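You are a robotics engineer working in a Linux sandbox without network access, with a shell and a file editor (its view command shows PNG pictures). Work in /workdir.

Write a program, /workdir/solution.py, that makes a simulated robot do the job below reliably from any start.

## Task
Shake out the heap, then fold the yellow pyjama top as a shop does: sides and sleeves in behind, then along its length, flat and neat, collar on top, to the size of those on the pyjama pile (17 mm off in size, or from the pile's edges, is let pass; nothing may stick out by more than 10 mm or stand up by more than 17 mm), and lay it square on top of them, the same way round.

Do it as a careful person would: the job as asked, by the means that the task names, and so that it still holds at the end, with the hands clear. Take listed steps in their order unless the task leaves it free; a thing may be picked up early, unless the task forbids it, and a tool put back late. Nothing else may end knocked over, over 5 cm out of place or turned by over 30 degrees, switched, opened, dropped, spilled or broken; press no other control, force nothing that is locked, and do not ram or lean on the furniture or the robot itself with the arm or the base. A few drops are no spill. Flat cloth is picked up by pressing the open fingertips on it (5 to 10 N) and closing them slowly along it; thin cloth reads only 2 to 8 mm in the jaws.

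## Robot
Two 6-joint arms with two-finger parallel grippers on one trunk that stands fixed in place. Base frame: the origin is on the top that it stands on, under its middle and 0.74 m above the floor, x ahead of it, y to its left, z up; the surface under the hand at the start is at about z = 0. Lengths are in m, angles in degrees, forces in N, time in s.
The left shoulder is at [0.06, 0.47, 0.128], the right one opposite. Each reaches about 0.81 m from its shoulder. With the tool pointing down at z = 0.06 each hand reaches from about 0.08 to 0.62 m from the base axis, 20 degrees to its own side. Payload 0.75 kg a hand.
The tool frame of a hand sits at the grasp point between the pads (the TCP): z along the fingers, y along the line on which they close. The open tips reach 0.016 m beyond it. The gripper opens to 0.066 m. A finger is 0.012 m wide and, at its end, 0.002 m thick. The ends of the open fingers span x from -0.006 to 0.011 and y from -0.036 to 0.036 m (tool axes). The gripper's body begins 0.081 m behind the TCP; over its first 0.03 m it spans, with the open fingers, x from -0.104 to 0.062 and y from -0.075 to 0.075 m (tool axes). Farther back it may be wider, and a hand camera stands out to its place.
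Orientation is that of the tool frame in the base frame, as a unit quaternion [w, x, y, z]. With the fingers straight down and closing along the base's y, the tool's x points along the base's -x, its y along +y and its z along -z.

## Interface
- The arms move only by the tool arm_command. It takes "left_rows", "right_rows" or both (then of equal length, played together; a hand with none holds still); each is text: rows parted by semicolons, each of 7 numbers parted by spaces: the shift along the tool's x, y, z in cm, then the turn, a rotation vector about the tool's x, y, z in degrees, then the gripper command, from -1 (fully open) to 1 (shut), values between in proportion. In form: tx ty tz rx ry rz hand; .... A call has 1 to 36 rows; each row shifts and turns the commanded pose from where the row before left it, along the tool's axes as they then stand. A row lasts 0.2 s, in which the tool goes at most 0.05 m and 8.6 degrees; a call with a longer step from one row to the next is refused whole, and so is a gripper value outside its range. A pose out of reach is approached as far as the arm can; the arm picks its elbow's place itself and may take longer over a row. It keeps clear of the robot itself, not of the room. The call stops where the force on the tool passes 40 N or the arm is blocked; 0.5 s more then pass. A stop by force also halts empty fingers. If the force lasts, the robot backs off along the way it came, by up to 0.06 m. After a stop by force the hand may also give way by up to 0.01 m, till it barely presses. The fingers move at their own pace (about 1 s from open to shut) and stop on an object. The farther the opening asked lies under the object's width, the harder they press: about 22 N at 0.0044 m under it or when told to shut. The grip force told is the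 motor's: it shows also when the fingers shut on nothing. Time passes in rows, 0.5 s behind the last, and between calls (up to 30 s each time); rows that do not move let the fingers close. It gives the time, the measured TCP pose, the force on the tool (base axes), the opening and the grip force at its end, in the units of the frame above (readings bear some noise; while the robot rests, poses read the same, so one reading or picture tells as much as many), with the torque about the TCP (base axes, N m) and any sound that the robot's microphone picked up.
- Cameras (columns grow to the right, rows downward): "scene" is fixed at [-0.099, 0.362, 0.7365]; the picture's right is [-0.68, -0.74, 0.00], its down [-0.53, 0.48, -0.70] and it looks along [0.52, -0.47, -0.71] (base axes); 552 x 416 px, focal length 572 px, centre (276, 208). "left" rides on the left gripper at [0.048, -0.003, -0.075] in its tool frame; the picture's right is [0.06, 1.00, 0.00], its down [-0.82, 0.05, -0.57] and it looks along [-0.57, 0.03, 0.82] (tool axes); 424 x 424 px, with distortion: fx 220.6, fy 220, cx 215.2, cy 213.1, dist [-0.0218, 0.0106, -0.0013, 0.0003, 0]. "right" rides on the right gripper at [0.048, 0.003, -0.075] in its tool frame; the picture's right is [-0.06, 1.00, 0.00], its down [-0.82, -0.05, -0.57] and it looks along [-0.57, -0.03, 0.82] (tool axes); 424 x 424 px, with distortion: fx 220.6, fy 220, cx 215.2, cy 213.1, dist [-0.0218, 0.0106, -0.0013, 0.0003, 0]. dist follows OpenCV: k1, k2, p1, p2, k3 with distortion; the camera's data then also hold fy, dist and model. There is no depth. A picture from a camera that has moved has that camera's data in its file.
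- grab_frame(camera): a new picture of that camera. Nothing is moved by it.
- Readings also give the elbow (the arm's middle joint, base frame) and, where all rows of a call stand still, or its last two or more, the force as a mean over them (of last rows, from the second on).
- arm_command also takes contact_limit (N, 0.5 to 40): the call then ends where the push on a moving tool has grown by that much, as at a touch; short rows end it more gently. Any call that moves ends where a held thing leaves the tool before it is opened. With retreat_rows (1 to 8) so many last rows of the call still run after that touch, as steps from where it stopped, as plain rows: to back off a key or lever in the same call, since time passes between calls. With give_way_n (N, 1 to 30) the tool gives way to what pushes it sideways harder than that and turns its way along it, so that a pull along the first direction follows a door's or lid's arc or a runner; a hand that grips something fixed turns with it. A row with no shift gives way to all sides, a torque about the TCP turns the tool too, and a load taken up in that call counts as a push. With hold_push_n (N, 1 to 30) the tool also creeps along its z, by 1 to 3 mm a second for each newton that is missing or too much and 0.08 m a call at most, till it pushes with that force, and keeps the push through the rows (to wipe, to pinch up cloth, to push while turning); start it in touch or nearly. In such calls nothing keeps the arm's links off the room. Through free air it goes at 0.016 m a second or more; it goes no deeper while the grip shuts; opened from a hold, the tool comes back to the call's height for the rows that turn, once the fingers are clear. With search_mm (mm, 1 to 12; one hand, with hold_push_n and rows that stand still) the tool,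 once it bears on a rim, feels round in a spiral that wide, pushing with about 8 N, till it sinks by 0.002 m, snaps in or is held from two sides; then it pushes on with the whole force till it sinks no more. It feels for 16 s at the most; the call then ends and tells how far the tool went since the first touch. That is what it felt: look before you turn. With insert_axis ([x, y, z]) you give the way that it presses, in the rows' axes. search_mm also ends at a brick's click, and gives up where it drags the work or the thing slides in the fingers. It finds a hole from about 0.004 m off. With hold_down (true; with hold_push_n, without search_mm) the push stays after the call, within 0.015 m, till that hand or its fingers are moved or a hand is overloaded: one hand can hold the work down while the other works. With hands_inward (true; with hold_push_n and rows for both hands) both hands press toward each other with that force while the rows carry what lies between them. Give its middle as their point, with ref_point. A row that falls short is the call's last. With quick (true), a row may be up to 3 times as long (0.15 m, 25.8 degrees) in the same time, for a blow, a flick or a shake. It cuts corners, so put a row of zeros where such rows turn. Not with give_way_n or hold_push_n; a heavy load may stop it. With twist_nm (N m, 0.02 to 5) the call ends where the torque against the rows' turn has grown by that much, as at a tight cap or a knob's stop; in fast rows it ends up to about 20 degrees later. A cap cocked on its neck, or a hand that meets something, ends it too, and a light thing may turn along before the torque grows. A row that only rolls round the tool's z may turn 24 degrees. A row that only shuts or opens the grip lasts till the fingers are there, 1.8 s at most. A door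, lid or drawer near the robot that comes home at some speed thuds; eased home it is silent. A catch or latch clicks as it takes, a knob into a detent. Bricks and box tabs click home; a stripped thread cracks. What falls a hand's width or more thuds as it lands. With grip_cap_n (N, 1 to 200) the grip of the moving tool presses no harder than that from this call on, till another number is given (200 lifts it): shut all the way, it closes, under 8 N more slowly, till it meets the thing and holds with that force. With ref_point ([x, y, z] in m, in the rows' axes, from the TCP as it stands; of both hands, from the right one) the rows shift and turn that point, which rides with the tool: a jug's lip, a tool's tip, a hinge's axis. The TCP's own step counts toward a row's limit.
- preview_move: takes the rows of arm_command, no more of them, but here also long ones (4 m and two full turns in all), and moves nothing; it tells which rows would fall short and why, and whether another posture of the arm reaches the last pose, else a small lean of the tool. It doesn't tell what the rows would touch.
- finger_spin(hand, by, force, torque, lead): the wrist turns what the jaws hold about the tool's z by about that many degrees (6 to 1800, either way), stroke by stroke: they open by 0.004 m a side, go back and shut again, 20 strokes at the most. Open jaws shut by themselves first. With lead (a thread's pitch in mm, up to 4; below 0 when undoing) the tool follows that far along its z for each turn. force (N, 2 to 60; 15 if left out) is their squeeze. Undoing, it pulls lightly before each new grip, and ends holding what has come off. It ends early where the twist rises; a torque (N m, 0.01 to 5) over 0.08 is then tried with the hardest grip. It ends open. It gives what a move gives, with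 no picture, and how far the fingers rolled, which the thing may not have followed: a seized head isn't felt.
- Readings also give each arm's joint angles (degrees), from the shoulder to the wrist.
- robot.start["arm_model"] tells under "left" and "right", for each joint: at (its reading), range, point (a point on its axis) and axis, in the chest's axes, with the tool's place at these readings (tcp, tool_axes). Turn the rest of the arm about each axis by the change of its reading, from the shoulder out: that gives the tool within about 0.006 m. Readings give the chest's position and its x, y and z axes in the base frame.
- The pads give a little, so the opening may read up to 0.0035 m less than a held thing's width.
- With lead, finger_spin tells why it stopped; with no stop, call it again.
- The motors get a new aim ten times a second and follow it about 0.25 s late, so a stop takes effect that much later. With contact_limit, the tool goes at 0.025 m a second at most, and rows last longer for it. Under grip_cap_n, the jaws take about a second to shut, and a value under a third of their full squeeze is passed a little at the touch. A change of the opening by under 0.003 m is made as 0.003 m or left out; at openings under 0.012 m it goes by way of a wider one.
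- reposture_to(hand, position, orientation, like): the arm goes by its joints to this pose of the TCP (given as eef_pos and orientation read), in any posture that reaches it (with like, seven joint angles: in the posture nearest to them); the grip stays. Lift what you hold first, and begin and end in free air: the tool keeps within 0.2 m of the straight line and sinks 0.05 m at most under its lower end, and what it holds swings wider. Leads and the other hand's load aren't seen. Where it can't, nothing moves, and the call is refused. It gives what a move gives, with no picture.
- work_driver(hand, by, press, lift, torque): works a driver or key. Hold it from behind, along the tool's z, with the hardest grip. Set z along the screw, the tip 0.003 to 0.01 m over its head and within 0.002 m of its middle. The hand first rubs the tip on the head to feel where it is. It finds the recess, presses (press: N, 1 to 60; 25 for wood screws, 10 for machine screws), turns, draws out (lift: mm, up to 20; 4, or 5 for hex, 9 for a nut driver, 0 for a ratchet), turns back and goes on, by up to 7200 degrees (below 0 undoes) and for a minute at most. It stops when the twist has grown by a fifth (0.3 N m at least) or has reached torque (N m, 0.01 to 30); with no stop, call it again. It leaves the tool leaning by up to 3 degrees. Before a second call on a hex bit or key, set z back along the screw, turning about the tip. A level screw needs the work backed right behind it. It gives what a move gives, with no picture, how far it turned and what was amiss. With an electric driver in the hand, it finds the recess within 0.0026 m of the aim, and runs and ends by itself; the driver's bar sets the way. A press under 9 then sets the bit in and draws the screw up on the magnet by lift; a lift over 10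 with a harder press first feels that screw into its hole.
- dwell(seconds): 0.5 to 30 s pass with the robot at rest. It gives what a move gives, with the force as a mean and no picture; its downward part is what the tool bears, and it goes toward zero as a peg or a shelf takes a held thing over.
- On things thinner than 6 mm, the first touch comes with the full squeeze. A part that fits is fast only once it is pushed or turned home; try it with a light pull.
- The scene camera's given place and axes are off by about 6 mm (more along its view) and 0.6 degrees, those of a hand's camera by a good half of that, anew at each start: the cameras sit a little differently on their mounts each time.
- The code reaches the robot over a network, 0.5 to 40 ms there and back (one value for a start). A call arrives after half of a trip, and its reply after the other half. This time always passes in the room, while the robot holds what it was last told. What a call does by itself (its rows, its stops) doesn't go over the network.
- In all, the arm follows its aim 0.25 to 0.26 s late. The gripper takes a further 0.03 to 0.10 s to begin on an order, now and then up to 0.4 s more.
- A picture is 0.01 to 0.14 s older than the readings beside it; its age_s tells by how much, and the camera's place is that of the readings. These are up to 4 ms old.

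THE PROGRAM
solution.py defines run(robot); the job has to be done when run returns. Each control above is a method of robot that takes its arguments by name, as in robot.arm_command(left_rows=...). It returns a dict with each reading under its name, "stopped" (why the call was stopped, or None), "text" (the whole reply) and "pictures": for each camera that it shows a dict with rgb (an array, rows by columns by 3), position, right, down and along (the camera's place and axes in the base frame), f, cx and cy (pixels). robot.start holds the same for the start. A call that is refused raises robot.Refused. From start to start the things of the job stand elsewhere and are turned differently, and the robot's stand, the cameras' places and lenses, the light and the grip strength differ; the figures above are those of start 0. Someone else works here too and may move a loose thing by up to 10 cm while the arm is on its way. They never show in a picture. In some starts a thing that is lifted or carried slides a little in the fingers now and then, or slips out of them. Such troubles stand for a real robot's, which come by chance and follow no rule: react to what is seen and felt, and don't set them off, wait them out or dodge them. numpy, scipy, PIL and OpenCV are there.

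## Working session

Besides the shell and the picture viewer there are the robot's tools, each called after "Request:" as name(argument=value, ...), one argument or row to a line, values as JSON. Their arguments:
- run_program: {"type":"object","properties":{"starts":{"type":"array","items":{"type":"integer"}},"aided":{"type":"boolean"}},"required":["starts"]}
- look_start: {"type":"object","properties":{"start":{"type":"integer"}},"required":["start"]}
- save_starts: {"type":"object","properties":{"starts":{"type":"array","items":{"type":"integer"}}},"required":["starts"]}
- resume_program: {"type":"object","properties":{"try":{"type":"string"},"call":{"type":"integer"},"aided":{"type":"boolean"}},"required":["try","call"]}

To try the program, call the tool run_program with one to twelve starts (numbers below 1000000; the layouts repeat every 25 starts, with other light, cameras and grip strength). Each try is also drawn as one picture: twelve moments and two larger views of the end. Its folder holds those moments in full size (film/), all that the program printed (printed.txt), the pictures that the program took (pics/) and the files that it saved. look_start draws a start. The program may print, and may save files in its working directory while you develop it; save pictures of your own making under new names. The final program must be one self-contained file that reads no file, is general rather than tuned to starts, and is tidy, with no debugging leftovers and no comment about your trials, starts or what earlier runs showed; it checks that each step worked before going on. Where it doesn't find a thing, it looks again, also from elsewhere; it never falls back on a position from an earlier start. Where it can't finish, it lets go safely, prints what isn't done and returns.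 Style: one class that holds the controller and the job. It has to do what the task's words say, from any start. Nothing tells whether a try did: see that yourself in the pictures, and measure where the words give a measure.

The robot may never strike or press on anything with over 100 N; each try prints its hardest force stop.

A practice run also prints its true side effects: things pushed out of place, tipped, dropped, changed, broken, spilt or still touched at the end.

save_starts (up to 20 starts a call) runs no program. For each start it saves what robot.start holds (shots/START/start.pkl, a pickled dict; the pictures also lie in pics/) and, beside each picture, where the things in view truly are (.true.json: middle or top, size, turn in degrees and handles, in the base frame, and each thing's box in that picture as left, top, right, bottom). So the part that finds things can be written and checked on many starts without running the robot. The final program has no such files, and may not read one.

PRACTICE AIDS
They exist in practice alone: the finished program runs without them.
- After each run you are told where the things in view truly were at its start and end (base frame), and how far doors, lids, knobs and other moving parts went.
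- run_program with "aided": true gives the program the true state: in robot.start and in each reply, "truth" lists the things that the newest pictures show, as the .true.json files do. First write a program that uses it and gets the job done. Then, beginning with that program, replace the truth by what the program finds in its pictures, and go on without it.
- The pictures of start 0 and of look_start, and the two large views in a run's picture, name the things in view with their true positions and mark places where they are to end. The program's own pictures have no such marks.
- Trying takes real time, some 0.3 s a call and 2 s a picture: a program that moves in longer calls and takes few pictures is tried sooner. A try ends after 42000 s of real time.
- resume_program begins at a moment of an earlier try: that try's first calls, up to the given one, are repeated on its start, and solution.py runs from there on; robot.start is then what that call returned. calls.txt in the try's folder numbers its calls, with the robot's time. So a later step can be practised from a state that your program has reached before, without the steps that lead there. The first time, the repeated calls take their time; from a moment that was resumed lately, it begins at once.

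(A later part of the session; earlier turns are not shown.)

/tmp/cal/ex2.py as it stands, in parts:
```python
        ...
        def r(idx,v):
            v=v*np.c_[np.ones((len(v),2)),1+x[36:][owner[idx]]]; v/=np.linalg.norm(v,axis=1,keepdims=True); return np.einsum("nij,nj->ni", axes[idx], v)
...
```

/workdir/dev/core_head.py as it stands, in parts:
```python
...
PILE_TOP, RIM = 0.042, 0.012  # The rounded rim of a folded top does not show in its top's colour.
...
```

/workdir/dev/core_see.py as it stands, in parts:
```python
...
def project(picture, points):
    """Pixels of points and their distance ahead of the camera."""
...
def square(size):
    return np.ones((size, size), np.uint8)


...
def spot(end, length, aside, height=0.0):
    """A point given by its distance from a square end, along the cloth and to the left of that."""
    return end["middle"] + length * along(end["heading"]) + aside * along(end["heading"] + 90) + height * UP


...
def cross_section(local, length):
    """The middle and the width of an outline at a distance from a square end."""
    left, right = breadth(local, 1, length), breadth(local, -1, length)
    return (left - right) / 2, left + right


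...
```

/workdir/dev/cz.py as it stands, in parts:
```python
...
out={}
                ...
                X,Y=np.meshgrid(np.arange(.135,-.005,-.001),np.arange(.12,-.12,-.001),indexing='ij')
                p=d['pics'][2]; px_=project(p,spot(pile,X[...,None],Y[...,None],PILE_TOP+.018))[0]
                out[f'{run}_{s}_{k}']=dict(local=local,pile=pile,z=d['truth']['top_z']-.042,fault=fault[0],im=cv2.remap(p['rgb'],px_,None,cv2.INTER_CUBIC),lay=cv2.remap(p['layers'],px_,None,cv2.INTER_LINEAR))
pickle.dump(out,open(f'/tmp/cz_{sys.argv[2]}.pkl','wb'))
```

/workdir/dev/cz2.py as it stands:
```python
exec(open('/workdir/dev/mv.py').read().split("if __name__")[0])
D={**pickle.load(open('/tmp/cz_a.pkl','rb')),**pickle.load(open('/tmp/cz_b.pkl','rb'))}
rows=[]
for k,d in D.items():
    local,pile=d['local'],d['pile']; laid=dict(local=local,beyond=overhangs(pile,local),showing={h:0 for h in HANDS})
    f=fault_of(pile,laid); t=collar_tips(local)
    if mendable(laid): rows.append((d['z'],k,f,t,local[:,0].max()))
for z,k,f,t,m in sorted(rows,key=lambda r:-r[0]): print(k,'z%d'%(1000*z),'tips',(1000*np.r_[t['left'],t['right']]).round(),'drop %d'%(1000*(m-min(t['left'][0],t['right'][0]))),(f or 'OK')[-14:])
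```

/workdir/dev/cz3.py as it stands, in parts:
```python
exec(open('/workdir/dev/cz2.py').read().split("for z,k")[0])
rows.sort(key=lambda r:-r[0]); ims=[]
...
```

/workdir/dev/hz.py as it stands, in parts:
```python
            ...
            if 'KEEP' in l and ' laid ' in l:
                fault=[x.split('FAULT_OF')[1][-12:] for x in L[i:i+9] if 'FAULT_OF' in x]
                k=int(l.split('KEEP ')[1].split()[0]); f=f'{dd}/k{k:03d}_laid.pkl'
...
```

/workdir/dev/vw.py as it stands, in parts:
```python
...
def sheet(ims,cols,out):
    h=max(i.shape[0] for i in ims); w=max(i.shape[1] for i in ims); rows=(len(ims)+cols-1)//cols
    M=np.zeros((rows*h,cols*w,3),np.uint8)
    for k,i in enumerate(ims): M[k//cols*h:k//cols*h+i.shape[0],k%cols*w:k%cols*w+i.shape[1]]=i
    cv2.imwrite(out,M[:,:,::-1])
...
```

View /workdir/pics/v.png

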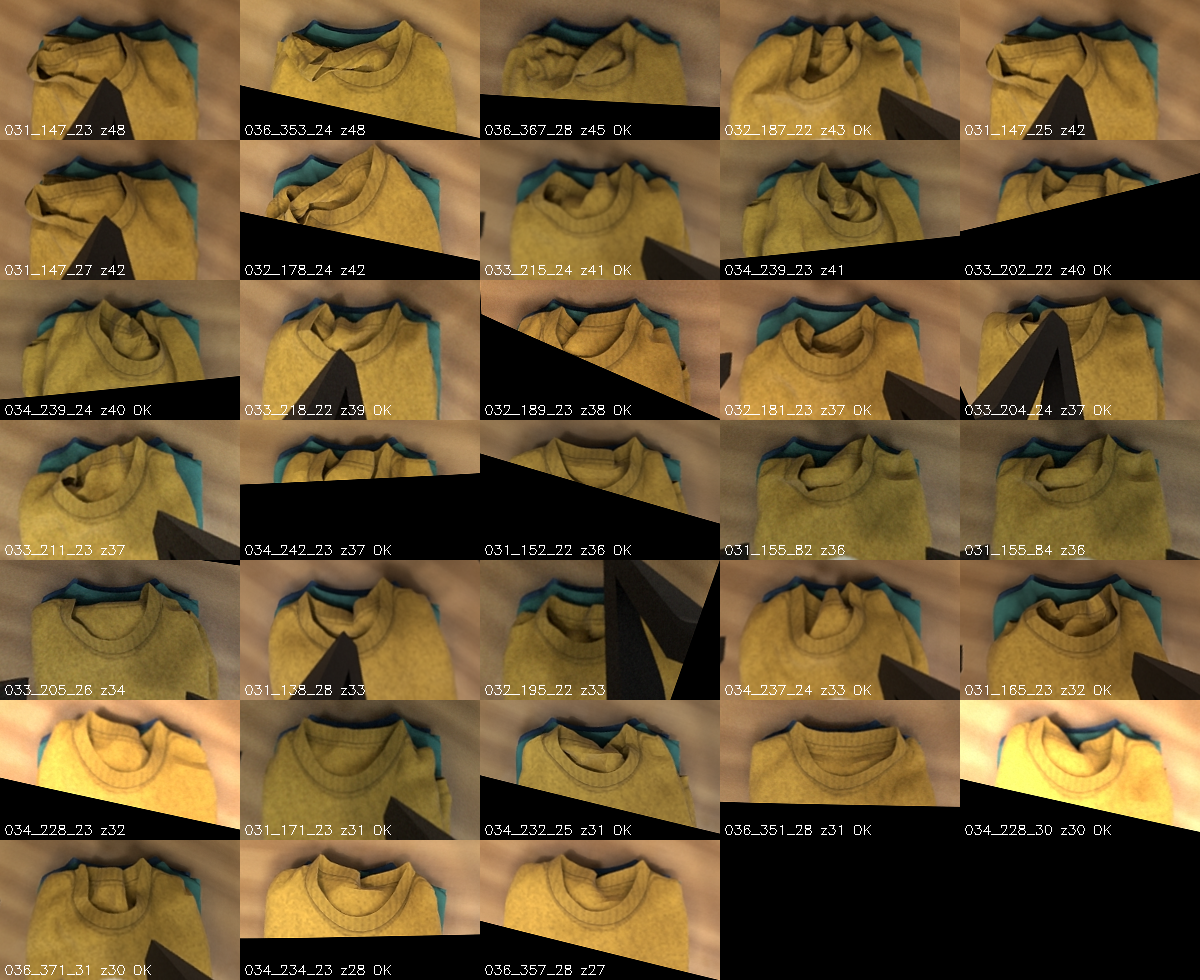

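```bash
cd /workdir/dev; sed -i 's/L\[i:i+9\]/L[i:i+12]/' hz.py; time (python3 hz.py 036,031 > /tmp/h1.txt & python3 hz.py 032,034 > /tmp/h2.txt; wait); cat /tmp/h1.txt /tmp/h2.txt | sort -k5,5nr | cut -c1-100 | head -130
```

```text
032 182 92 true  58 pct  15  28  45  60  61 valid 0.67 0.2s  pile's size
031 147 23 true  49 pct  16  21  27  42  58 valid 0.79 0.2s  pile's size
036 353 24 true  49 pct  22  25  30  36  45 valid 0.83 0.2s  pile's size
036 367 28 true  46 pct  19  24  28  34  46 valid 1.00 0.2s  None
031 134 26 true  45 pct  16  28  40  49  61 valid 0.58 0.2s  pile's size
036 355 21 true  45 pct  15  25  37  42  57 valid 0.84 0.2s  pile's size
031 134 28 true  44 pct  18  27  39  51  60 valid 0.61 0.2s  pile's size
032 187 22 true  44 pct  25  33  37  55  63 valid 0.89 0.2s  None
031 147 25 true  42 pct  18  22  27  39  63 valid 0.79 0.2s  pile's size
031 147 27 true  42 pct  16  21  27  40  61 valid 0.79 0.2s  pile's size
032 178 24 true  42 pct  25  31  36  42  61 valid 0.76 0.2s  None
034 235 24 true  41 pct  16  25  36  43  57 valid 0.96 0.2s  on the pile
034 235 25 true  41 pct  16  25  36  43  52 valid 0.93 0.2s  on the pile
034 235 29 true  41 pct  16  25  34  42  52 valid 0.95 0.2s  on the pile
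034 235 32 true  41 pct  15  25  33  40  60 valid 0.95 0.2s  pile's size
034 239 23 true  41 pct  18  27  30  33  37 valid 0.81 0.2s  pile's size
034 235 28 true  40 pct  18  25  34  40  55 valid 0.95 0.2s  pile's size
034 235 31 true  40 pct  15  24  33  42  52 valid 0.96 0.2s  on the pile
034 239 24 true  40 pct  19  25  28  30  33 valid 0.84 0.2s  None
031 134 23 true  39 pct  15  25  37  42  48 valid 0.61 0.2s  pile's size
032 189 23 true  38 pct  21  25  30  34  45 valid 0.73 0.2s  None
032 181 23 true  37 pct  21  25  30  36  60 valid 0.98 0.2s  None
032 182 24 true  37 pct  18  31  43  60  63 valid 0.76 0.2s  pile's size
034 231 24 true  37 pct  21  25  30  36  51 valid 0.98 0.2s  on the pile
034 242 23 true  37 pct  19  25  30  37  51 valid 0.87 0.2s  None
031 152 22 true  36 pct  21  24  28  36  52 valid 0.82 0.2s  None
031 155 82 true  36 pct  21  24  27  33  54 valid 0.97 0.2s  pile's size
031 155 84 true  36 pct  19  22  27  31  48 valid 0.95 0.2s  pile's size
031 155 86 true  36 pct  19  22  27  33  55 valid 0.96 0.2s  pile's size
032 194 107 true  36 pct  22  25  33  46  63 valid 0.78 0.2s  None
034 226 32 true  36 pct  15  24  34  52  63 valid 0.73 0.2s  pile's size
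034 237 23 true  36 pct  19  24  30  33  49 valid 0.99 0.2s  None
034 242 24 true  36 pct  18  25  30  34  54 valid 0.87 0.2s  None
036 355 24 true  36 pct  12  21  31  34  52 valid 0.85 0.2s  on the pile
031 158 23 true  35 pct  21  24  28  33  54 valid 0.97 0.2s  None
032 175 24 true  35 pct  24  27  30  34  37 valid 0.99 0.2s  pile's size
032 175 96 true  35 pct  22  27  30  34  57 valid 0.99 0.2s  None
032 191 24 true  35 pct  25  30  34  37  45 valid 0.97 0.2s  None
034 226 33 true  35 pct  15  25  33  57  63 valid 0.70 0.2s  pile's size
034 228 22 true  35 pct  22  27  31  34  52 valid 0.77 0.2s  on the pile
034 232 23 true  35 pct  22  27  30  34  49 valid 0.89 0.2s  None
031 138 24 true  34 pct  10  25  43  57  63 valid 0.58 0.2s  pile's size
031 138 26 true  34 pct  12  25  43  54  63 valid 0.57 0.2s  on the pile
031 138 28 true  34 pct  10  21  40  55  63 valid 0.58 0.2s  on the pile
031 155 22 true  34 pct  22  25  30  33  49 valid 0.94 0.2s  None
031 173 22 true  34 pct  24  27  30  33  52 valid 0.59 0.2s  None
032 176 91 true  34 pct  25  28  33  37  51 valid 0.98 0.2s  on the pile
032 176 93 true  34 pct  24  28  33  37  55 valid 0.98 0.2s  on the pile
032 185 23 true  34 pct  19  25  28  33  60 valid 0.99 0.2s  None
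032 195 22 true  34 pct  22  27  30  34  42 valid 0.84 0.2s  on the pile
032 195 25 true  34 pct  22  25  28  33  43 valid 0.85 0.2s  None
034 225 24 true  34 pct  22  25  28  31  48 valid 0.94 0.2s  pile's size
034 226 28 true  34 pct  10  19  25  40  51 valid 0.72 0.2s  on the pile
034 228 26 true  34 pct  21  25  30  33  46 valid 0.77 0.2s  pile's size
034 237 24 true  34 pct  16  24  28  31  37 valid 0.97 0.2s  None
034 244 24 true  34 pct  19  24  25  30  46 valid 0.97 0.2s  None
034 249 23 true  34 pct  18  22  27  30  51 valid 0.99 0.2s  None
036 353 26 true  34 pct  21  24  27  31  39 valid 0.84 0.2s  None
036 367 32 true  34 pct  18  22  25  28  33 valid 0.99 0.2s  on the pile
031 146 22 true  33 pct  25  31  36  40  57 valid 0.85 0.2s  None
031 161 27 true  33 pct  21  34  52  60  61 valid 0.44 0.2s  None
031 165 23 true  33 pct  24  28  33  40  54 valid 0.90 0.2s  None
032 176 24 true  33 pct  22  30  33  37  51 valid 0.77 0.2s  on the pile
032 176 26 true  33 pct  21  28  33  36  46 valid 0.76 0.2s  on the pile
032 176 95 true  33 pct  24  28  33  37  63 valid 0.99 0.2s  on the pile
034 226 29 true  33 pct  15  24  34  49  61 valid 0.70 0.2s  on the pile
034 228 23 true  33 pct  22  25  30  31  55 valid 0.75 0.2s  on the pile
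034 228 27 true  33 pct  22  25  30  33  48 valid 0.75 0.2s not straight
034 249 24 true  33 pct  18  22  25  27  28 valid 0.98 0.2s  None
036 353 30 true  33 pct  19  22  27  30  39 valid 0.83 0.2s  None
036 363 28 true  33 pct  13  24  27  33  60 valid 0.76 0.2s  None
036 365 23 true  33 pct  15  19  25  31  57 valid 0.95 0.2s  pile's size
036 369 24 true  33 pct  13  18  21  36  60 valid 0.95 0.2s  pile's size
036 373 22 true  33 pct  18  22  25  31  60 valid 0.63 0.2s  None
031 171 23 true  32 pct  19  25  33  51  61 valid 0.96 0.2s  None
032 175 30 true  32 pct  22  27  28  31  43 valid 0.98 0.2s  pile's size
032 176 28 true  32 pct  21  28  31  36  37 valid 0.78 0.2s  on the pile
032 199 112 true  32 pct  21  25  28  33  52 valid 0.98 0.2s  None
034 226 24 true  32 pct  16  25  30  33  51 valid 0.74 0.2s  on the pile
034 226 25 true  32 pct  15  22  27  39  51 valid 0.73 0.2s  on the pile
034 228 29 true  32 pct  22  25  30  33  49 valid 0.77 0.2s not straight
034 231 25 true  32 pct  21  24  28  31  36 valid 0.96 0.2s  on the pile
034 231 27 true  32 pct  19  22  25  31  43 valid 0.98 0.2s  on the pile
034 232 24 true  32 pct  22  25  27  30  49 valid 0.90 0.2s  None
034 232 25 true  32 pct  22  24  25  28  46 valid 0.90 0.2s  None
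034 234 22 true  32 pct  22  27  30  33  51 valid 0.92 0.2s  None
034 237 25 true  32 pct  18  22  27  28  33 valid 0.98 0.2s  None
034 239 25 true  32 pct  19  24  27  28  31 valid 0.83 0.2s  None
034 249 25 true  32 pct  18  21  24  27  43 valid 1.00 0.2s  None
036 351 24 true  32 pct  19  22  27  28  31 valid 1.00 0.2s  None
036 351 28 true  32 pct  19  22  27  30  36 valid 0.99 0.2s  None
036 359 23 true  32 pct  24  27  30  31  48 valid 0.98 0.2s  pile's size
036 359 26 true  32 pct  21  25  28  31  33 valid 0.97 0.2s  None
036 363 24 true  32 pct  16  24  28  33  42 valid 0.75 0.2s  None
036 369 27 true  32 pct  15  18  21  34  57 valid 0.95 0.2s  pile's size
031 158 71 true  31 pct  19  22  25  28  37 valid 0.98 0.2s  None
032 175 27 true  31 pct  24  27  30  33  33 valid 0.99 0.2s  on the pile
034 228 30 true  31 pct  22  25  30  31  40 valid 0.73 0.2s  None
034 228 31 true  31 pct  21  25  28  30  49 valid 0.77 0.2s  None
034 231 28 true  31 pct  19  24  25  30  36 valid 0.96 0.2s  on the pile
034 231 30 true  31 pct  19  22  25  30  31 valid 0.99 0.2s  on the pile
034 242 25 true  31 pct  18  25  27  31  46 valid 0.87 0.2s  None
036 361 27 true  31 pct  21  24  27  30  31 valid 0.97 0.2s  None
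036 361 31 true  31 pct  19  24  27  31  58 valid 0.96 0.2s  None
036 365 26 true  31 pct  15  19  25  30  60 valid 0.95 0.2s  pile's size
036 371 31 true  31 pct  21  25  28  31  52 valid 0.97 0.2s  None
034 231 31 true  30 pct  19  22  25  30  31 valid 0.96 0.2s  on the pile
034 244 25 true  30 pct  19  22  25  27  48 valid 0.96 0.2s  None
034 244 26 true  30 pct  18  21  24  25  28 valid 0.97 0.2s  None
036 357 24 true  30 pct  19  22  25  28  48 valid 0.90 0.2s  on the pile
034 225 25 true  29 pct  21  24  27  28  51 valid 0.94 0.2s  None
034 234 23 true  29 pct  24  25  28  30  45 valid 0.94 0.2s  None
036 359 30 true  29 pct  21  25  28  30  31 valid 0.97 0.2s  None
036 371 35 true  29 pct  19  24  27  30  57 valid 0.97 0.2s  None
034 225 26 true  28 pct  21  24  25  27  45 valid 0.95 0.2s  None
036 357 31 true  28 pct  19  21  24  27  57 valid 0.91 0.2s  pile's size
034 234 24 true  27 pct  22  25  27  28  46 valid 0.93 0.2s  None
036 357 26 true  27 pct  19  21  24  27  57 valid 0.90 0.2s  on the pile
036 357 28 true  27 pct  19  21  24  27  52 valid 0.91 0.2s  on the pile
real	0m21.025s
user	0m34.599s
sys	0m0.271s
```

```bash
cd /workdir/dev; python3 - <<'EOF'
s=open('cz.py').read()
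s=s.replace("p=d['pics'][2]; px_=project(p,spot(pile,X[...,None],Y[...,None],PILE_TOP+.018))[0]","P=[(p,project(p,spot(pile,X[...,None],Y[...,None],PILE_TOP+.016))[0]) for p in d['pics']]; p,px_=P[2]")
s=s.replace("lay=cv2.remap(p['layers'],px_,None,cv2.INTER_LINEAR))","views=[[cv2.remap(p[n],q,None,cv2.INTER_LINEAR) for n in ('rgb','layers')] for p,q in P])")
open('cz.py','w').write(s)
EOF
(python3 cz.py 031,032,033 a & python3 cz.py 034,036 b; wait); grep -n "def colour_layers" -A28 core_*.py | cut -d- -f3- | cut -c1-170
cat > cz4.py <<'EOF'
exec(open('/workdir/dev/cz2.py').read().split("for z,k")[0])
rows.sort(key=lambda r:-r[0]); ims=[]
X,Y=np.meshgrid(np.arange(.135,-.005,-.001),np.arange(.12,-.12,-.001),indexing='ij')
for n,(z,k,f,t,m) in enumerate(rows):
    d=D[k]; local=d['local']; mid=cross_section(local,0.03)[0]; out=[]; row=[]
    for v,side in ((1,1),(2,1),(2,-1),(3,-1)):
        rgb,lay=d['views'][v]
        plain=cv2.erode(cv2.morphologyEx((lay[...,0]>128).astype('u1'),cv2.MORPH_CLOSE,square(9)),square(11))
        c=plain*cv2.morphologyEx(gaussian_filter(np.log(rgb[...,0]+8.0),1),cv2.MORPH_BLACKHAT,square(11))
        reg=(X>.04)&(X<.085)&(side*(Y-mid)>.048)&(side*(Y-mid)<.075)
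        out.append('%4d %4d /%4d'%(((c>.2)&reg).sum(),((c>.3)&reg).sum(),(plain*reg).sum()))
        im=rgb.copy(); im[(c>.2)&reg]=(255,0,0); row.append(im[:,:120] if side>0 else im[:,120:])
    print(k.ljust(12),'z%d'%(1000*z),' | '.join(out),(f or 'OK')[-14:])
    im=np.hstack(row).copy(); cv2.putText(im,k+' z%d'%(1000*z),(4,134),0,0.45,(255,255,255),1); ims.append(im)
vw.sheet(ims[:9]+ims[20::8],3,'/workdir/pics/v.png')
EOF
python3 cz4.py
```

```text
core_see.py:24:def colour_layers(picture):
    """Per pixel, from 0 to 255: yellow cloth, the pile's top, white print, and not hidden by the robot.

    Colours are judged against the wood of the table in the same picture.
    """
    def chroma(blur):
        smooth = cv2.GaussianBlur(picture["rgb"].astype(np.float32), (0, 0), blur)
        log = np.log(smooth + 3)
        return np.stack([log[..., 0] - log[..., 1], log[..., 1] - log[..., 2], smooth.max(2)], -1)

    fine, coarse, fingers = chroma(0.7), chroma(1.6), finger_mask(picture)
    on_table = cv2.remap(coarse * (1 - fingers)[..., None], project(picture, plan_points(0.0, 3))[0], None, cv2.INTER_NEAREST)
    warm = on_table[(on_table[..., 0] > 0.08) & (on_table[..., 1] > 0.2) & (on_table[..., 2] > 35)]
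    if len(warm) < 50:
        return np.zeros(fingers.shape + (4,), np.uint8)
    tint = warm[:, 1] - warm[:, 0]
    wood = np.median(warm[tint < np.percentile(tint, 15) + 0.16], 0)
    red, yellow = fine[..., 0] - wood[0], fine[..., 1] - wood[1]
    neutral = (np.abs(coarse[..., 0] - wood[0] + 0.25) < 0.22) & (np.abs(coarse[..., 1] - wood[1] + 0.42) < 0.25)
    robot = (neutral & (coarse[..., 2] < 0.55 * wood[2])) | (coarse[..., 2] < 0.2 * wood[2])
    hidden = cv2.dilate(cv2.morphologyEx(robot.astype(np.uint8), cv2.MORPH_OPEN, square(5)) | fingers,
                        square(7))
    cloth = np.clip((yellow - red - 0.05) / 0.26, 0, 1) * (red > -0.3) * (yellow > 0)
    pile = np.clip((-red - 0.2) / 0.35, 0, 1) * np.clip((yellow + 0.8) / 0.2, 0, 1)
    white = (yellow < -0.25) & (red > -0.42) & (fine[..., 2] > 0.85 * wood[2])
    return (255 * np.stack([cloth, pile, white, 1 - hidden], -1)).round().astype(np.uint8)


def plan_views(pictures, height):
031_147_23   z48   50    0 /1195 |  206  131 /1188 |    0    0 / 733 |    3    2 / 294 he pile's size
036_353_24   z48  113   70 /1215 |   57   12 /1161 |    9    0 /1209 |    0    0 /1204 he pile's size
036_367_28   z45  215  147 /1212 |  109   32 /1140 |    0    0 /1215 |    0    0 /1151 OK
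032_187_22   z43  139   34 /1195 |   54    4 /1204 |   55   10 / 820 |    0    0 / 998 OK
031_147_25   z42   87   11 /1208 |  357  270 /1215 |    0    0 / 776 |    0    0 / 322 he pile's size
031_147_27   z42   80   13 /1210 |  353  274 /1215 |    0    0 / 780 |    0    0 / 304 he pile's size
032_178_24   z42  261  111 /1092 |  292  202 / 688 |    0    0 / 826 |    0    0 / 815 t lie straight
033_215_24   z41    1    0 /1031 |  107   93 /1045 |    0    0 /1050 |    0    0 /1000 OK
034_239_23   z41   50   30 / 974 |   36    7 /1038 |  152   28 /1069 |  137   42 /1084 he pile's size
033_202_22   z40    0    0 / 961 |    0    0 / 492 |    0    0 /   0 |    0    0 /1006 OK
034_239_24   z40   64   24 /1007 |   28    5 /1044 |  144   69 /1092 |  168   64 /1103 OK
033_218_22   z39    0    0 /1104 |    1    0 /1126 |    0    0 /1143 |    0    0 /  77 OK
032_189_23   z38   14    0 /1215 |    4    0 /  84 |   22    0 / 906 |    0    0 / 875 OK
032_181_23   z37    0    0 / 858 |    0    0 / 810 |    0    0 /1082 |    0    0 /1137 OK
033_204_24   z37    3    0 /1215 |    0    0 / 558 |    0    0 /1111 |    0    0 /  17 OK
033_211_23   z37   26    5 / 920 |   77   23 / 991 |    0    0 / 860 |    0    0 / 717 t lie straight
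034_242_23   z37   74    3 /1194 |   30   29 / 177 |    0    0 /   2 |   44   35 / 841 OK
031_152_22   z36    0    0 / 987 |    0    0 /   0 |    0    0 / 593 |    0    0 / 925 OK
031_155_82   z36   27    0 /1213 |    0    0 /1215 |  148   53 /1137 |   71   17 /1175 he pile's size
031_155_84   z36   18    0 /1212 |    0    0 /1215 |   56    0 /1162 |   63    3 /1198 he pile's size
031_155_86   z36   24    2 /1212 |    0    0 /1215 |    0    0 /1189 |    0    0 /1214 he pile's size
032_194_107  z36   14    0 /1024 |   11    0 /1062 |   98   55 /1144 |   34   21 / 257 OK
033_205_22   z36   22    0 /1091 |   30   27 /1203 |    0    0 / 856 |    0    0 / 849 s not straight
033_205_24   z36   33    0 /1111 |   69   46 /1209 |    0    0 / 876 |    0    0 / 864 s not straight
034_237_23   z36    0    0 /1171 |    0    0 /1209 |   16    0 / 917 |    4    0 / 843 OK
034_242_24   z36   55    0 /1215 |   35   35 / 165 |    0    0 /   5 |   51   27 / 866 OK
031_158_23   z34    0    0 /1138 |    0    0 /1140 |    6    0 /1062 |    0    0 /1033 OK
032_175_24   z34    0    0 /1007 |    0    0 /1067 |    3    0 /1155 |    0    0 /1148 he pile's size
032_175_96   z34    0    0 / 493 |    3    0 / 961 |   19    0 / 986 |    0    0 / 998 OK
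032_191_24   z34   27    0 /1050 |   26   17 /1132 |    9    0 /1083 |    0    0 /1038 OK
033_205_26   z34   42    1 /1133 |   84   66 /1215 |    0    0 / 882 |    0    0 / 910 s not straight
033_222_23   z34   25    0 /1024 |    2    0 /1128 |    0    0 /1094 |    0    0 / 523 OK
034_228_22   z34    0    0 /1151 |    0    0 / 938 |    0    0 /1205 |    0    0 /1201 re on the pile
034_232_23   z34    0    0 /1187 |    1    0 / 955 |    0    0 / 561 |    2    0 / 575 OK
031_138_24   z33    8    0 /1213 |   66   47 /1209 |    0    0 / 995 |    0    0 / 386 he pile's size
031_138_26   z33   11    0 /1210 |   72   44 /1210 |    0    0 /1012 |    0    0 / 428 re on the pile
031_138_28   z33   11    0 /1212 |   75   45 /1207 |    0    0 /1015 |    0    0 / 445 re on the pile
031_155_22   z33   25    9 / 961 |   16    0 /1051 |  107   88 / 844 |    8    1 / 778 OK
031_173_22   z33    0    0 /1215 |    0    0 / 406 |    0    0 / 958 |    0    0 / 243 OK
032_176_91   z33    3    0 /1215 |    0    0 /1215 |  154  100 / 699 |   16    0 / 655 re on the pile
032_176_93   z33   18    0 /1215 |    0    0 /1215 |  127   85 / 738 |   26    4 / 727 re on the pile
032_185_23   z33    3    0 /1007 |    0    0 /1029 |    0    0 /1195 |    0    0 /1099 OK
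032_195_22   z33    0    0 / 964 |   26   23 /1029 |    0    0 /   0 |    0    0 / 155 re on the pile
032_195_25   z33    0    0 /1215 |    8    5 /1215 |    0    0 /   0 |    0    0 / 201 OK
033_213_24   z33    0    0 /1194 |    0    0 /1191 |    0    0 /1172 |    0    0 / 126 OK
033_221_22   z33    0    0 /1152 |    0    0 /1162 |    0    0 / 883 |    0    0 / 875 OK
034_225_24   z33    0    0 / 328 |    0    0 /1138 |    2    0 / 979 |    0    0 / 924 he pile's size
034_228_26   z33    0    0 /1128 |    0    0 / 896 |    0    0 /1140 |    6    0 /1096 he pile's size
034_237_24   z33    0    0 /1174 |    0    0 /1214 |    9    0 / 908 |    0    0 / 840 OK
034_244_24   z33    0    0 /1139 |    0    0 /1159 |    0    0 /1208 |    0    0 / 720 OK
034_249_23   z33    0    0 /1088 |    0    0 /1076 |    0    0 /1127 |    0    0 /1101 OK
036_353_26   z33    0    0 /1215 |    0    0 /1136 |   13    0 /1215 |    4    0 /1215 OK
031_146_22   z32   52    9 /1215 |   43    5 /1215 |    9    0 / 832 |   31    0 / 804 OK
031_161_27   z32   20    0 /1215 |  129   93 /1215 |    0    0 / 733 |    3    1 /  25 OK
031_165_23   z32    0    0 / 729 |    0    0 / 731 |    0    0 / 883 |    0    0 /1019 OK
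032_176_24   z32    0    0 /1156 |    0    0 /1170 |    0    0 /1050 |    0    0 /1179 re on the pile
032_176_26   z32    0    0 /1177 |    0    0 /1193 |    0    0 /1101 |    0    0 /1176 re on the pile
032_176_95   z32   19    0 /1215 |   12    8 /1215 |  102   55 / 725 |   35    3 / 732 re on the pile
033_208_22   z32    0    0 /1215 |    0    0 /1215 |    8    4 / 994 |    0    0 /1000 OK
033_211_25   z32   51    7 / 908 |   77   47 / 994 |    0    0 / 885 |    0    0 / 725 OK
034_228_23   z32    0    0 /1158 |    0    0 / 948 |    1    0 /1206 |    0    0 /1200 re on the pile
034_228_27   z32    0    0 /1137 |    0    0 / 605 |    0    0 /1165 |    0    0 /1144 s not straight
034_249_24   z32    0    0 /1075 |    0    0 /1060 |    0    0 /1142 |    0    0 /1114 OK
036_353_30   z32    0    0 /1215 |    0    0 /1103 |    0    0 /1215 |    7    0 /1215 OK
036_363_28   z32   15    0 /1204 |   15    0 /1206 |    4    0 /1157 |    0    0 / 402 OK
036_373_22   z32   14    0 /1109 |    0    0 / 562 |   13    0 /1134 |    0    0 / 577 OK
031_171_23   z31    5    0 /1210 |    4    0 /1215 |   12    2 /1096 |    0    0 /1041 OK
032_175_30   z31    0    0 / 765 |   81   10 / 849 |   58   13 /1018 |   30    8 / 972 he pile's size
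032_176_28   z31    0    0 /1178 |    0    0 /1196 |    0    0 /1163 |    0    0 /1195 re on the pile
032_199_112  z31    0    0 / 688 |    0    0 /1038 |    0    0 / 968 |    0    0 / 946 OK
034_228_29   z31    0    0 /1178 |    0    0 / 589 |    0    0 /1170 |    0    0 /1168 s not straight
034_232_24   z31    0    0 /1180 |    0    0 / 975 |    0    0 / 658 |    0    0 / 657 OK
034_232_25   z31    0    0 /1156 |    0    0 / 975 |    0    0 / 757 |    0    0 / 758 OK
034_234_22   z31    0    0 /1215 |    0    0 /1215 |   67    6 /1132 |   15    0 /1190 OK
034_237_25   z31    0    0 /1215 |    0    0 /1215 |    5    0 / 982 |    0    0 / 935 OK
034_239_25   z31   46   22 /1037 |   22    0 /1069 |  161   67 /1164 |  178   48 /1182 OK
034_249_25   z31    0    0 /1123 |    0    0 /1085 |    0    0 /1166 |    0    0 /1147 OK
036_351_24   z31    5    0 /1213 |    0    0 /1215 |    0    0 /1215 |   13    0 /1215 OK
036_351_28   z31    0    0 /1215 |    0    0 /1215 |   28   17 /1214 |   10    0 /1215 OK
036_359_23   z31    6    0 /1213 |    0    0 /1213 |   25    0 /1143 |    3    0 /1165 he pile's size
036_359_26   z31    3    0 /1215 |    2    0 /1215 |    0    0 /1215 |    2    0 /1215 OK
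036_363_24   z31    0    0 /1215 |    0    0 /1215 |   17    0 /1112 |    0    0 / 330 OK
031_158_71   z30    8    0 /1185 |    2    0 /1191 |   14    0 /1085 |    4    0 /1101 OK
032_175_27   z30    0    0 /1152 |    0    0 /1166 |   67    7 /1198 |    2    0 /1205 re on the pile
034_228_30   z30    0    0 /1184 |    0    0 / 977 |    0    0 /1169 |    0    0 /1169 OK
034_228_31   z30    0    0 /1147 |    0    0 / 983 |    0    0 /1191 |    0    0 /1185 OK
034_231_30   z30    0    0 /1056 |    0    0 /1065 |  233  119 /1196 |   19    2 /1176 re on the pile
034_242_25   z30    7    0 /1215 |   40   35 / 205 |    0    0 /  23 |    7    4 / 999 OK
036_361_27   z30    0    0 /1215 |    0    0 /1215 |    3    0 /1180 |    0    0 / 356 OK
036_361_31   z30    0    0 /1215 |    0    0 /1215 |   58    2 /1212 |    0    0 / 128 OK
036_371_31   z30    0    0 /1181 |    0    0 /1172 |    0    0 /1122 |    0    0 /1120 OK
034_231_31   z29    0    0 /1059 |    0    0 /1067 |  230  116 /1205 |   47    4 /1188 re on the pile
034_244_25   z29   15    0 /1147 |    2    0 /1167 |    0    0 /1210 |    0    0 / 675 OK
034_244_26   z29    0    0 /1213 |    3    0 /1214 |    0    0 /1215 |    0    0 / 644 OK
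036_357_24   z29    0    0 /1215 |    0    0 / 979 |    4    0 /1215 |    0    0 /1215 re on the pile
034_225_25   z28    0    0 / 380 |    4    0 /1176 |    0    0 /1004 |    0    0 / 924 OK
034_234_23   z28    0    0 /1215 |    0    0 /1180 |   75   13 /1107 |    5    0 /1212 OK
036_359_30   z28    0    0 /1215 |    0    0 /1215 |    0    0 /1215 |    0    0 /1215 OK
036_371_35   z28    6    0 /1215 |    0    0 /1215 |    0    0 /1202 |    0    0 /1206 OK
034_225_26   z28    0    0 / 425 |    0    0 /1170 |    4    0 /1123 |    0    0 /1101 OK
034_234_24   z27    0    0 /1215 |    0    0 /1215 |   60    0 /1185 |   30    0 /1213 OK
036_357_26   z27    0    0 /1215 |    0    0 / 982 |    0    0 /1215 |    0    0 /1215 re on the pile
036_357_28   z27    0    0 /1215 |    0    0 /1043 |    0    0 /1215 |    0    0 /1215 re on the pile
```

View /workdir/pics/v.png

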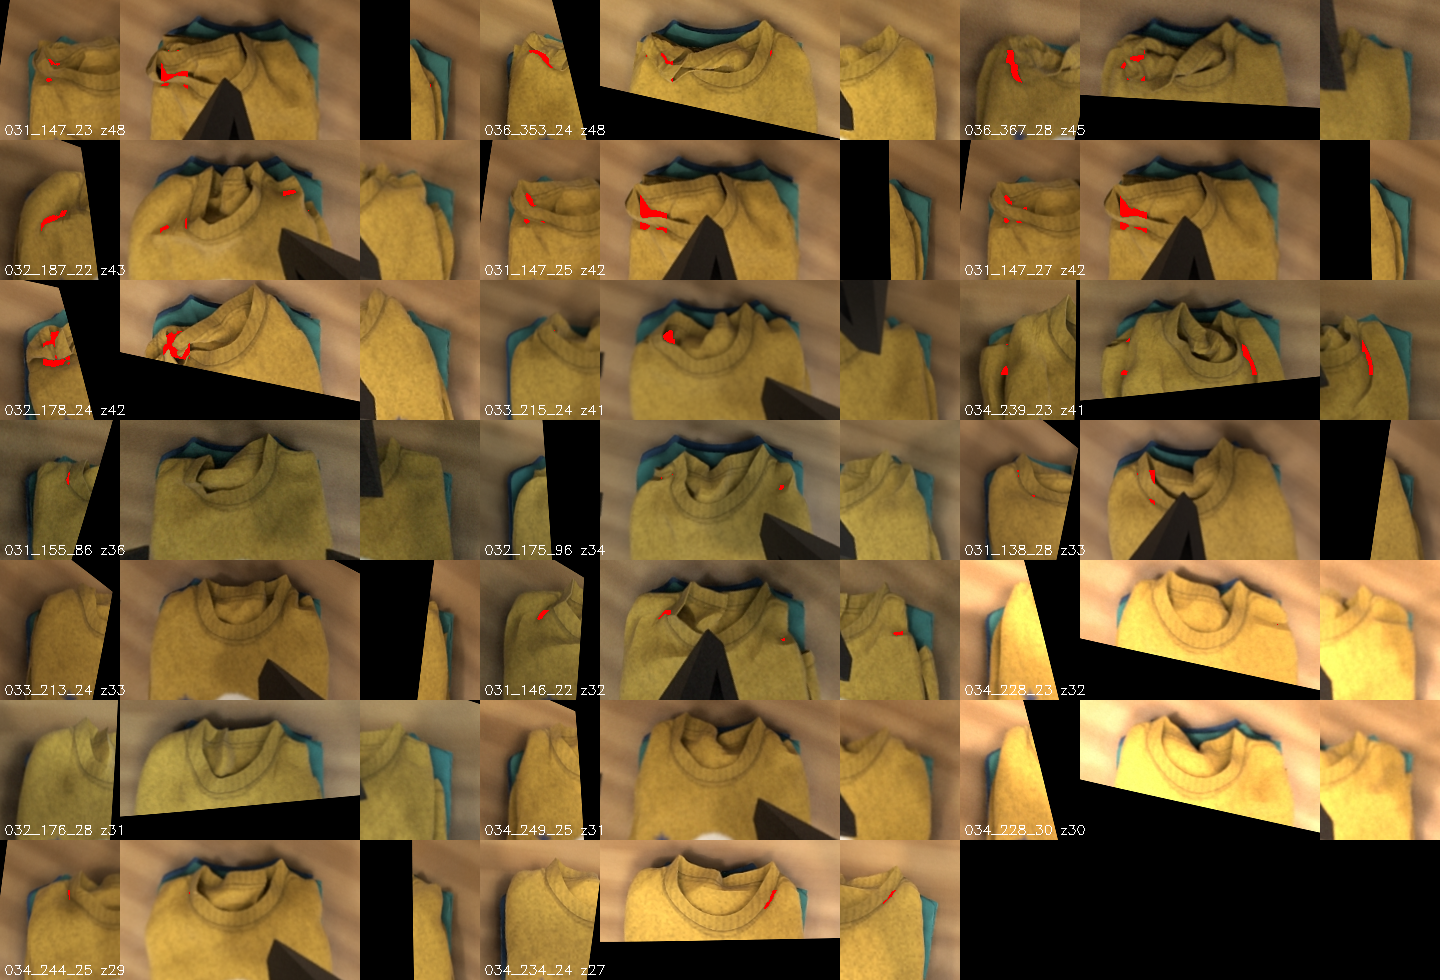

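```bash
cd /workdir; grep -H "STOP" runs/0[23]*_start*/log.txt | grep -v "contact\|touch" | sed 's/the force on the tool passed its limit//' | cut -c1-130 | tail -30; grep -n -B6 -A16 "STOP lay_on" runs/036_start355/log.txt | grep -v KEEP | cut -c1-220; cat dev/sk.py | head -30; cd dev; python3 sk.py 036 2>&1 | tail -30
```

```text
runs/030_start173/log.txt:[1658.0 8782 #1249] STOP shake_open stopped in row 2 (left hand): the force on the tool changed by as mu
runs/030_start174/log.txt:[579.9 3522 #478] STOP shake_open stopped in row 2 (left hand): the force on the tool changed by as much
runs/030_start174/log.txt:[621.9 3799 #513] STOP shake_open stopped in row 2 (left hand): the force on the tool changed by as much
runs/031_start134/log.txt:[811.5 5338 #606] STOP shake_open stopped in row 2 (left hand): the force on the tool changed by as much
runs/031_start134/log.txt:[1212.6 8191 #937] STOP shake_open stopped in row 1 (right hand): the force on the tool changed by as mu
runs/031_start152/log.txt:[614.2 5005 #479] STOP shake_open stopped in row 2 (left hand): the force on the tool changed by as much
runs/031_start152/log.txt:[657.9 5216 #514] STOP shake_open stopped in row 1 (right hand): the force on the tool changed by as muc
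runs/031_start152/log.txt:[997.5 7280 #750] STOP shake_open stopped in row 13 (left hand):  at 52 N (the readings are from after t
runs/031_start155/log.txt:[623.3 5081 #469] STOP shake_open stopped in row 1 (left hand): the force on the tool changed by as much
runs/031_start155/log.txt:[664.2 5251 #504] STOP shake_open stopped in row 2 (left hand): the force on the tool changed by as much
runs/031_start161/log.txt:[248.8 1911 #183] STOP lay_by_hem stopped in row 12 (right hand): the held thing left the tool; the comm
runs/032_start176/log.txt:[758.0 6397 #581] STOP shake_open stopped in row 1 (right hand): the force on the tool changed by as muc
runs/032_start176/log.txt:[804.4 6780 #616] STOP shake_open stopped in row 2 (left hand): the force on the tool changed by as much
runs/032_start176/log.txt:[1810.0 12696 #1351] STOP shake_open stopped in row 2 (left hand): the force on the tool changed by as m
runs/032_start176/log.txt:[1923.3 13490 #1448] STOP shake_open stopped in row 1 (left hand): the force on the tool changed by as m
runs/032_start181/log.txt:[88.3 159 #88] STOP spread_heap stopped in row 11 (left hand): the held thing left the tool; the command
runs/032_start182/log.txt:[708.0 6641 #546] STOP shake_open stopped in row 2 (left hand): the force on the tool changed by as much
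runs/032_start182/log.txt:[832.0 7610 #650] STOP shake_open stopped in row 2 (left hand): the force on the tool changed by as much
runs/032_start182/log.txt:[975.6 8716 #760] STOP lay_across stopped in row 4 (left hand): the held thing left the tool; the comman
runs/032_start194/log.txt:[83.3 144 #88] STOP spread_heap stopped in row 9 (left hand): the held thing left the tool; the commande
runs/032_start194/log.txt:[603.7 5245 #490] STOP shake_open stopped in row 2 (right hand): the held thing left the tool; the comma
runs/032_start194/log.txt:[785.4 6790 #630] STOP shake_open stopped in row 2 (right hand): the force on the tool changed by as muc
runs/032_start194/log.txt:[829.7 7037 #666] STOP shake_open stopped in row 2 (left hand): the force on the tool changed by as much
runs/032_start194/log.txt:[971.5 8057 #779] STOP shake_open stopped in row 13 (left hand):  at 42 N (the readings are from after t
runs/032_start199/log.txt:[684.8 6146 #540] STOP shake_open stopped in row 2 (left hand): the force on the tool changed by as much
runs/032_start199/log.txt:[763.9 6663 #605] STOP shake_open stopped in row 2 (left hand): the force on the tool changed by as much
runs/032_start199/log.txt:[842.8 7260 #671] STOP shake_open stopped in row 2 (left hand): the force on the tool changed by as much
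runs/032_start199/log.txt:[1018.5 8673 #788] STOP shake_open stopped in row 2 (left hand): the force on the tool changed by as muc
runs/036_start355/log.txt:[472.2 1989 #396] STOP lay_on_pile stopped in row 12 (left hand):  at 40 N (the readings are from after 
runs/036_start365/log.txt:[452.3 1825 #396] STOP lay_on_pile stopped in row 13 (left hand):  at 44 N (the readings are from after 
222-[463.3 1947 #390] SEE_PACK {'middle': array([0.384, 0.03 , 0.   ]), 'heading': 179.776, 'width': 0.186, 'fit': 0.992, 'length': 0.245, 'hem': 0.177, 'hem_width': 0.164}
223-[466.8 1949 #391]    13  l [0.219 0.112 0.134] e[-1.  1. -3.] F[-0.7, -0.6, 0.6] g0.0655 r [ 0.215 -0.052  0.131] e[-1. -4. -6.] F[0.2, -4.8, -2.2] g0.0659 
224-[466.8 1950 #393] BARED 0.0
225-[468.1 1951 #394]    3  l [0.218 0.112 0.042] e[-1.  1. -0.] F[1.4, -0.8, 1.4] g0.0655 r [ 0.215 -0.048  0.043] e[-1.  0.  1.] F[0.0, 1.4, 1.3] g0.0659 
226-[469.2 1955 #395]    3  l [0.218 0.111 0.015] e[-1. -1. -1.] F[1.6, -0.6, 1.7] g0.0655 
227-[472.2 1989 #396]    16 {'hold_push_n': 7.0, 'insert_axis': [-0.3918, 0.3746, 0.8403]} l [0.225 0.103 0.006] e[0. 0. 0.] F[1.0, -1.6, 0.2] g0.0198 stopped in row 12 (left hand): the force on the tool passed its limit
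228:[472.2 1989 #396] STOP lay_on_pile stopped in row 12 (left hand): the force on the tool passed its limit at 40 N (the readings are from after the stop); the commanded pose is now the measured one
229-[473.3 2011 #397]    1  l [0.225 0.103 0.007] e[ 0. -0.  1.] F[2.0, -1.9, 4.5] g0.007 
230-[473.3 2011 #397] PINCH lay_on_pile left 0.007
231-[474.4 2036 #398]    3  r [ 0.216 -0.046  0.024] e[-0.  2.  7.] F[0.2, 0.9, 1.1] g0.0659 
232-[483.0 2225 #399]    16 {'hold_push_n': 7.0, 'insert_axis': [0.0, -0.3746, 0.9272]} r [ 0.232 -0.023  0.003] e[-3.  3. -2.] F[-2.3, -3.8, 8.7] g0.0064 
233-[483.0 2225 #399] PINCH lay_on_pile right 0.0064
234-[486.0 2281 #400]    12  l [0.338 0.107 0.244] e[-4. -1.  2.] F[-2.7, 4.5, -4.2] g0.0065 r [ 0.33  -0.032  0.233] e[-4.  1. -5.] F[-4.5, -6.1, -4.3] g0.0035 
236-[489.7 2336 #404]    15  l [ 0.143 -0.182  0.231] e[-2.  1. -1.] F[-0.1, 7.7, -2.4] g0.0065 r [ 0.188 -0.318  0.223] e[ 2.  2. -5.] F[1.9, 3.4, 1.6] g0.0035 
238-[493.0 2398 #408]    13  l [ 0.301 -0.126  0.069] e[-4.  0.  3.] F[-2.9, 7.6, -1.1] g0.0065 r [ 0.344 -0.26   0.06 ] e[-2.  3. -2.] F[-1.2, 0.6, 1.1] g0.0035 
240-[495.4 2436 #412]    7  l [ 0.322 -0.094  0.172] e[ -2.  -3. -21.] F[-0.3, 1.2, -1.2] g0.0314 r [ 0.382 -0.27   0.164] e[ -2.   4. -18.] F[-0.1, -0.2, -2.9] g0.0314 
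241-[499.4 2441 #413]    16  l [0.334 0.321 0.326] e[ 5.  1. -3.] F[3.3, -0.5, 1.5] g0.0655 
242-[504.1 2444 #415]    17  r [ 0.238 -0.233  0.201] e[ 2.  3. -9.] F[2.1, 2.8, 0.8] g0.0655 
243-[508.9 2447 #419]    12  r [ 0.248 -0.093  0.208] e[ 2. -2. -5.] F[-3.1, -5.2, -2.7] g0.0655 
244-[513.3 2450 #422]    14  r [ 0.459 -0.159  0.21 ] e[-2.  2. -6.] F[-6.1, -4.5, -3.8] g0.0655 
exec(open('/workdir/dev/sq2.py').read().split("\nif __name__ == '__main__':\n  ims")[0])
array = np.array
for d in sorted(glob.glob('/workdir/runs/03[1-4]_start*')):
    s = d.split('start')[1]; T = open(d + '/log.txt').read().replace(']\n [', '] [').split('\n')
    for i, l in enumerate(T):
        if 'PINCH lay_on_pile left' not in l or any('PINCH lay_on_pile' in x for x in T[i - 8:i]): continue
        pack = eval([x for x in T[:i] if 'SEE_PACK' in x][-1].split('SEE_PACK ')[1]); k = int([x for x in T[:i] if 'KEEP' in x and ' pack ' in x][-1].split('KEEP ')[1].split()[0])
        local = seen_from(pack, outline(cloth_in(keep(f'{d}/k{k:03d}_pack.pkl')['pics'], .014)['patch'])); length = pack['hem'] - .028
        middle, width = cross_section(local, length + .01); o = []
        for h in HANDS:
            inner = min(pack["hem_width"] / 2 - 0.024, width / 2 - (.037 if h == 'left' and int(s) > 200 else .03)) - SIDE[h] * middle
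            edge = max(breadth(local, -SIDE[h], length + f) for f in (.03, .04, .05)); sk = skew_to_clear(local, -SIDE[h], length, inner)
            o.append('%s in %2d edge %3d skew %2d clear %2d g %s' % (h[0], 1000 * inner, 1000 * edge, sk, 1000 * (inner + .059 * math.sin(math.radians(sk)) - edge), '/'.join('%.1f' % (1000 * float(x.split()[-1])) for x in T[i:i + 16] if 'PINCH lay_on_pile ' + h in x)))
        rest = '\n'.join(T[i:]).split('ATTEMPT')[0]
        print(s, 'hem %3d w %3d' % (1000 * pack['hem_width'], 1000 * width), *o, 'GOOD' * ('GOOD' in rest), [x.split('width ')[1][:3] for x in rest.split('\n') if 'Against' in x][:1], sep=' | ')
189 | hem 163 w 180 | l in 58 edge  91 skew 43 clear  7 g 6.7 | r in 56 edge  87 skew 41 clear  7 g 6.5 | GOOD | ['+7 ']
191 | hem 158 w 176 | l in 56 edge  92 skew 48 clear  7 g 7.2 | r in 53 edge  83 skew 39 clear  8 g 7.2 | GOOD | ['+2 ']
194 | hem 174 w 188 | l in 66 edge  97 skew 40 clear  7 g 6.1 | r in 59 edge  91 skew 42 clear  7 g 6.8 |  | []
194 | hem 160 w 180 | l in 56 edge  95 skew 52 clear  8 g 6.8 | r in 55 edge  88 skew 44 clear  8 g 6.5 | GOOD | ['-1 ']
195 | hem 170 w 184 | l in 62 edge  96 skew 46 clear  7 g 6.6 | r in 59 edge  88 skew 38 clear  8 g 7.8 | GOOD | ['+10']
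199 | hem 170 w 190 | l in 67 edge 100 skew 43 clear  7 g 4.6/1.2/1.7 | r in 54 edge  87 skew 43 clear  7 g 8.1 |  | []
199 | hem 169 w 178 | l in 60 edge  88 skew 38 clear  8 g 7.5 | r in 57 edge  87 skew 39 clear  7 g 7.1 | GOOD | ['+8 ']
202 | hem 161 w 180 | l in 54 edge  92 skew 50 clear  7 g 7.8 | r in 55 edge  87 skew 43 clear  7 g 6.3 | GOOD | ['-3 ']
204 | hem 166 w 185 | l in 57 edge  95 skew 50 clear  8 g 6.0 | r in 57 edge  88 skew 41 clear  7 g 7.0 | GOOD | ['+4 ']
205 | hem 150 w 174 | l in 52 edge  92 skew 54 clear  7 g 7.7 | r in 48 edge  82 skew 44 clear  8 g 7.1 |  | ['+10']
208 | hem 152 w 182 | l in 52 edge  93 skew 54 clear  7 g 7.7 | r in 51 edge  87 skew 47 clear  8 g 7.7 | GOOD | ['+9 ']
209 | hem 154 w 176 | l in 53 edge  94 skew 54 clear  6 g 7.3 | r in 50 edge  86 skew 48 clear  8 g 7.3 |  | ['+11']
211 | hem 136 w 176 | l in 49 edge  96 skew 54 clear  0 g 8.3 | r in 38 edge  80 skew 54 clear  6 g 7.1 | GOOD | ['+2 ']
213 | hem 170 w 184 | l in 57 edge  97 skew 54 clear  7 g 6.9 | r in 58 edge  85 skew 38 clear  9 g 6.9 | GOOD | ['-1 ']
215 | hem 169 w 173 | l in 54 edge  93 skew 52 clear  7 g 6.5 | r in 52 edge  85 skew 43 clear  7 g 7.1 | GOOD | ['+5 ']
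218 | hem 168 w 180 | l in 54 edge  93 skew 52 clear  7 g 8.2 | r in 58 edge  86 skew 38 clear  8 g 8.2 | GOOD | ['+6 ']
221 | hem 160 w 180 | l in 54 edge  94 skew 54 clear  7 g 6.5 | r in 55 edge  87 skew 43 clear  7 g 6.8 | GOOD | ['-0 ']
222 | hem 162 w 174 | l in 53 edge  89 skew 47 clear  8 g 6.7 | r in 53 edge  83 skew 39 clear  7 g 7.0 | GOOD | ['+1 ']
225 | hem 156 w 182 | l in 56 edge  92 skew 48 clear  7 g 8.4 | r in 51 edge  90 skew 52 clear  7 g 8.1 | GOOD | ['-5 ']
226 | hem 148 w 182 | l in 51 edge  95 skew 54 clear  3 g 7.4 | r in 48 edge  88 skew 54 clear  7 g 8.2 |  | ['-5 ']
228 | hem 164 w 182 | l in 54 edge  94 skew 54 clear  7 g 5.1/7.2 | r in 57 edge  88 skew 40 clear  8 g 8.7 | GOOD | ['+1 ']
231 | hem 174 w 180 | l in 56 edge  93 skew 48 clear  7 g 6.8 | r in 56 edge  83 skew 38 clear  9 g 6.5 |  | ['-3 ']
232 | hem 169 w 176 | l in 54 edge  94 skew 54 clear  7 g 8.1 | r in 55 edge  84 skew 38 clear  7 g 5.6 | GOOD | ['+1 ']
234 | hem 156 w 172 | l in 51 edge  87 skew 47 clear  8 g 7.0 | r in 51 edge  81 skew 39 clear  8 g 7.5 | GOOD | ['-5 ']
235 | hem 174 w 178 | l in 53 edge  94 skew 54 clear  7 g 6.9 | r in 57 edge  84 skew 38 clear  8 g 5.5 |  | ['+13']
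237 | hem 150 w 174 | l in 51 edge  89 skew 50 clear  8 g 8.2 | r in 49 edge  86 skew 48 clear  7 g 6.6 | GOOD | ['+10']
239 | hem 165 w 180 | l in 54 edge  93 skew 52 clear  8 g 5.6 | r in 57 edge  87 skew 40 clear  8 g 6.8 | GOOD | ['+3 ']
242 | hem 156 w 174 | l in 52 edge  93 skew 54 clear  7 g 7.2 | r in 51 edge  80 skew 39 clear  8 g 8.0 | GOOD | ['+5 ']
244 | hem 174 w 180 | l in 56 edge  96 skew 53 clear  7 g 6.8 | r in 56 edge  83 skew 38 clear  8 g 7.9 | GOOD | ['+14']
249 | hem 165 w 176 | l in 52 edge  92 skew 54 clear  7 g 8.3 | r in 56 edge  83 skew 38 clear  9 g 6.8 | GOOD | ['+3 ']
```

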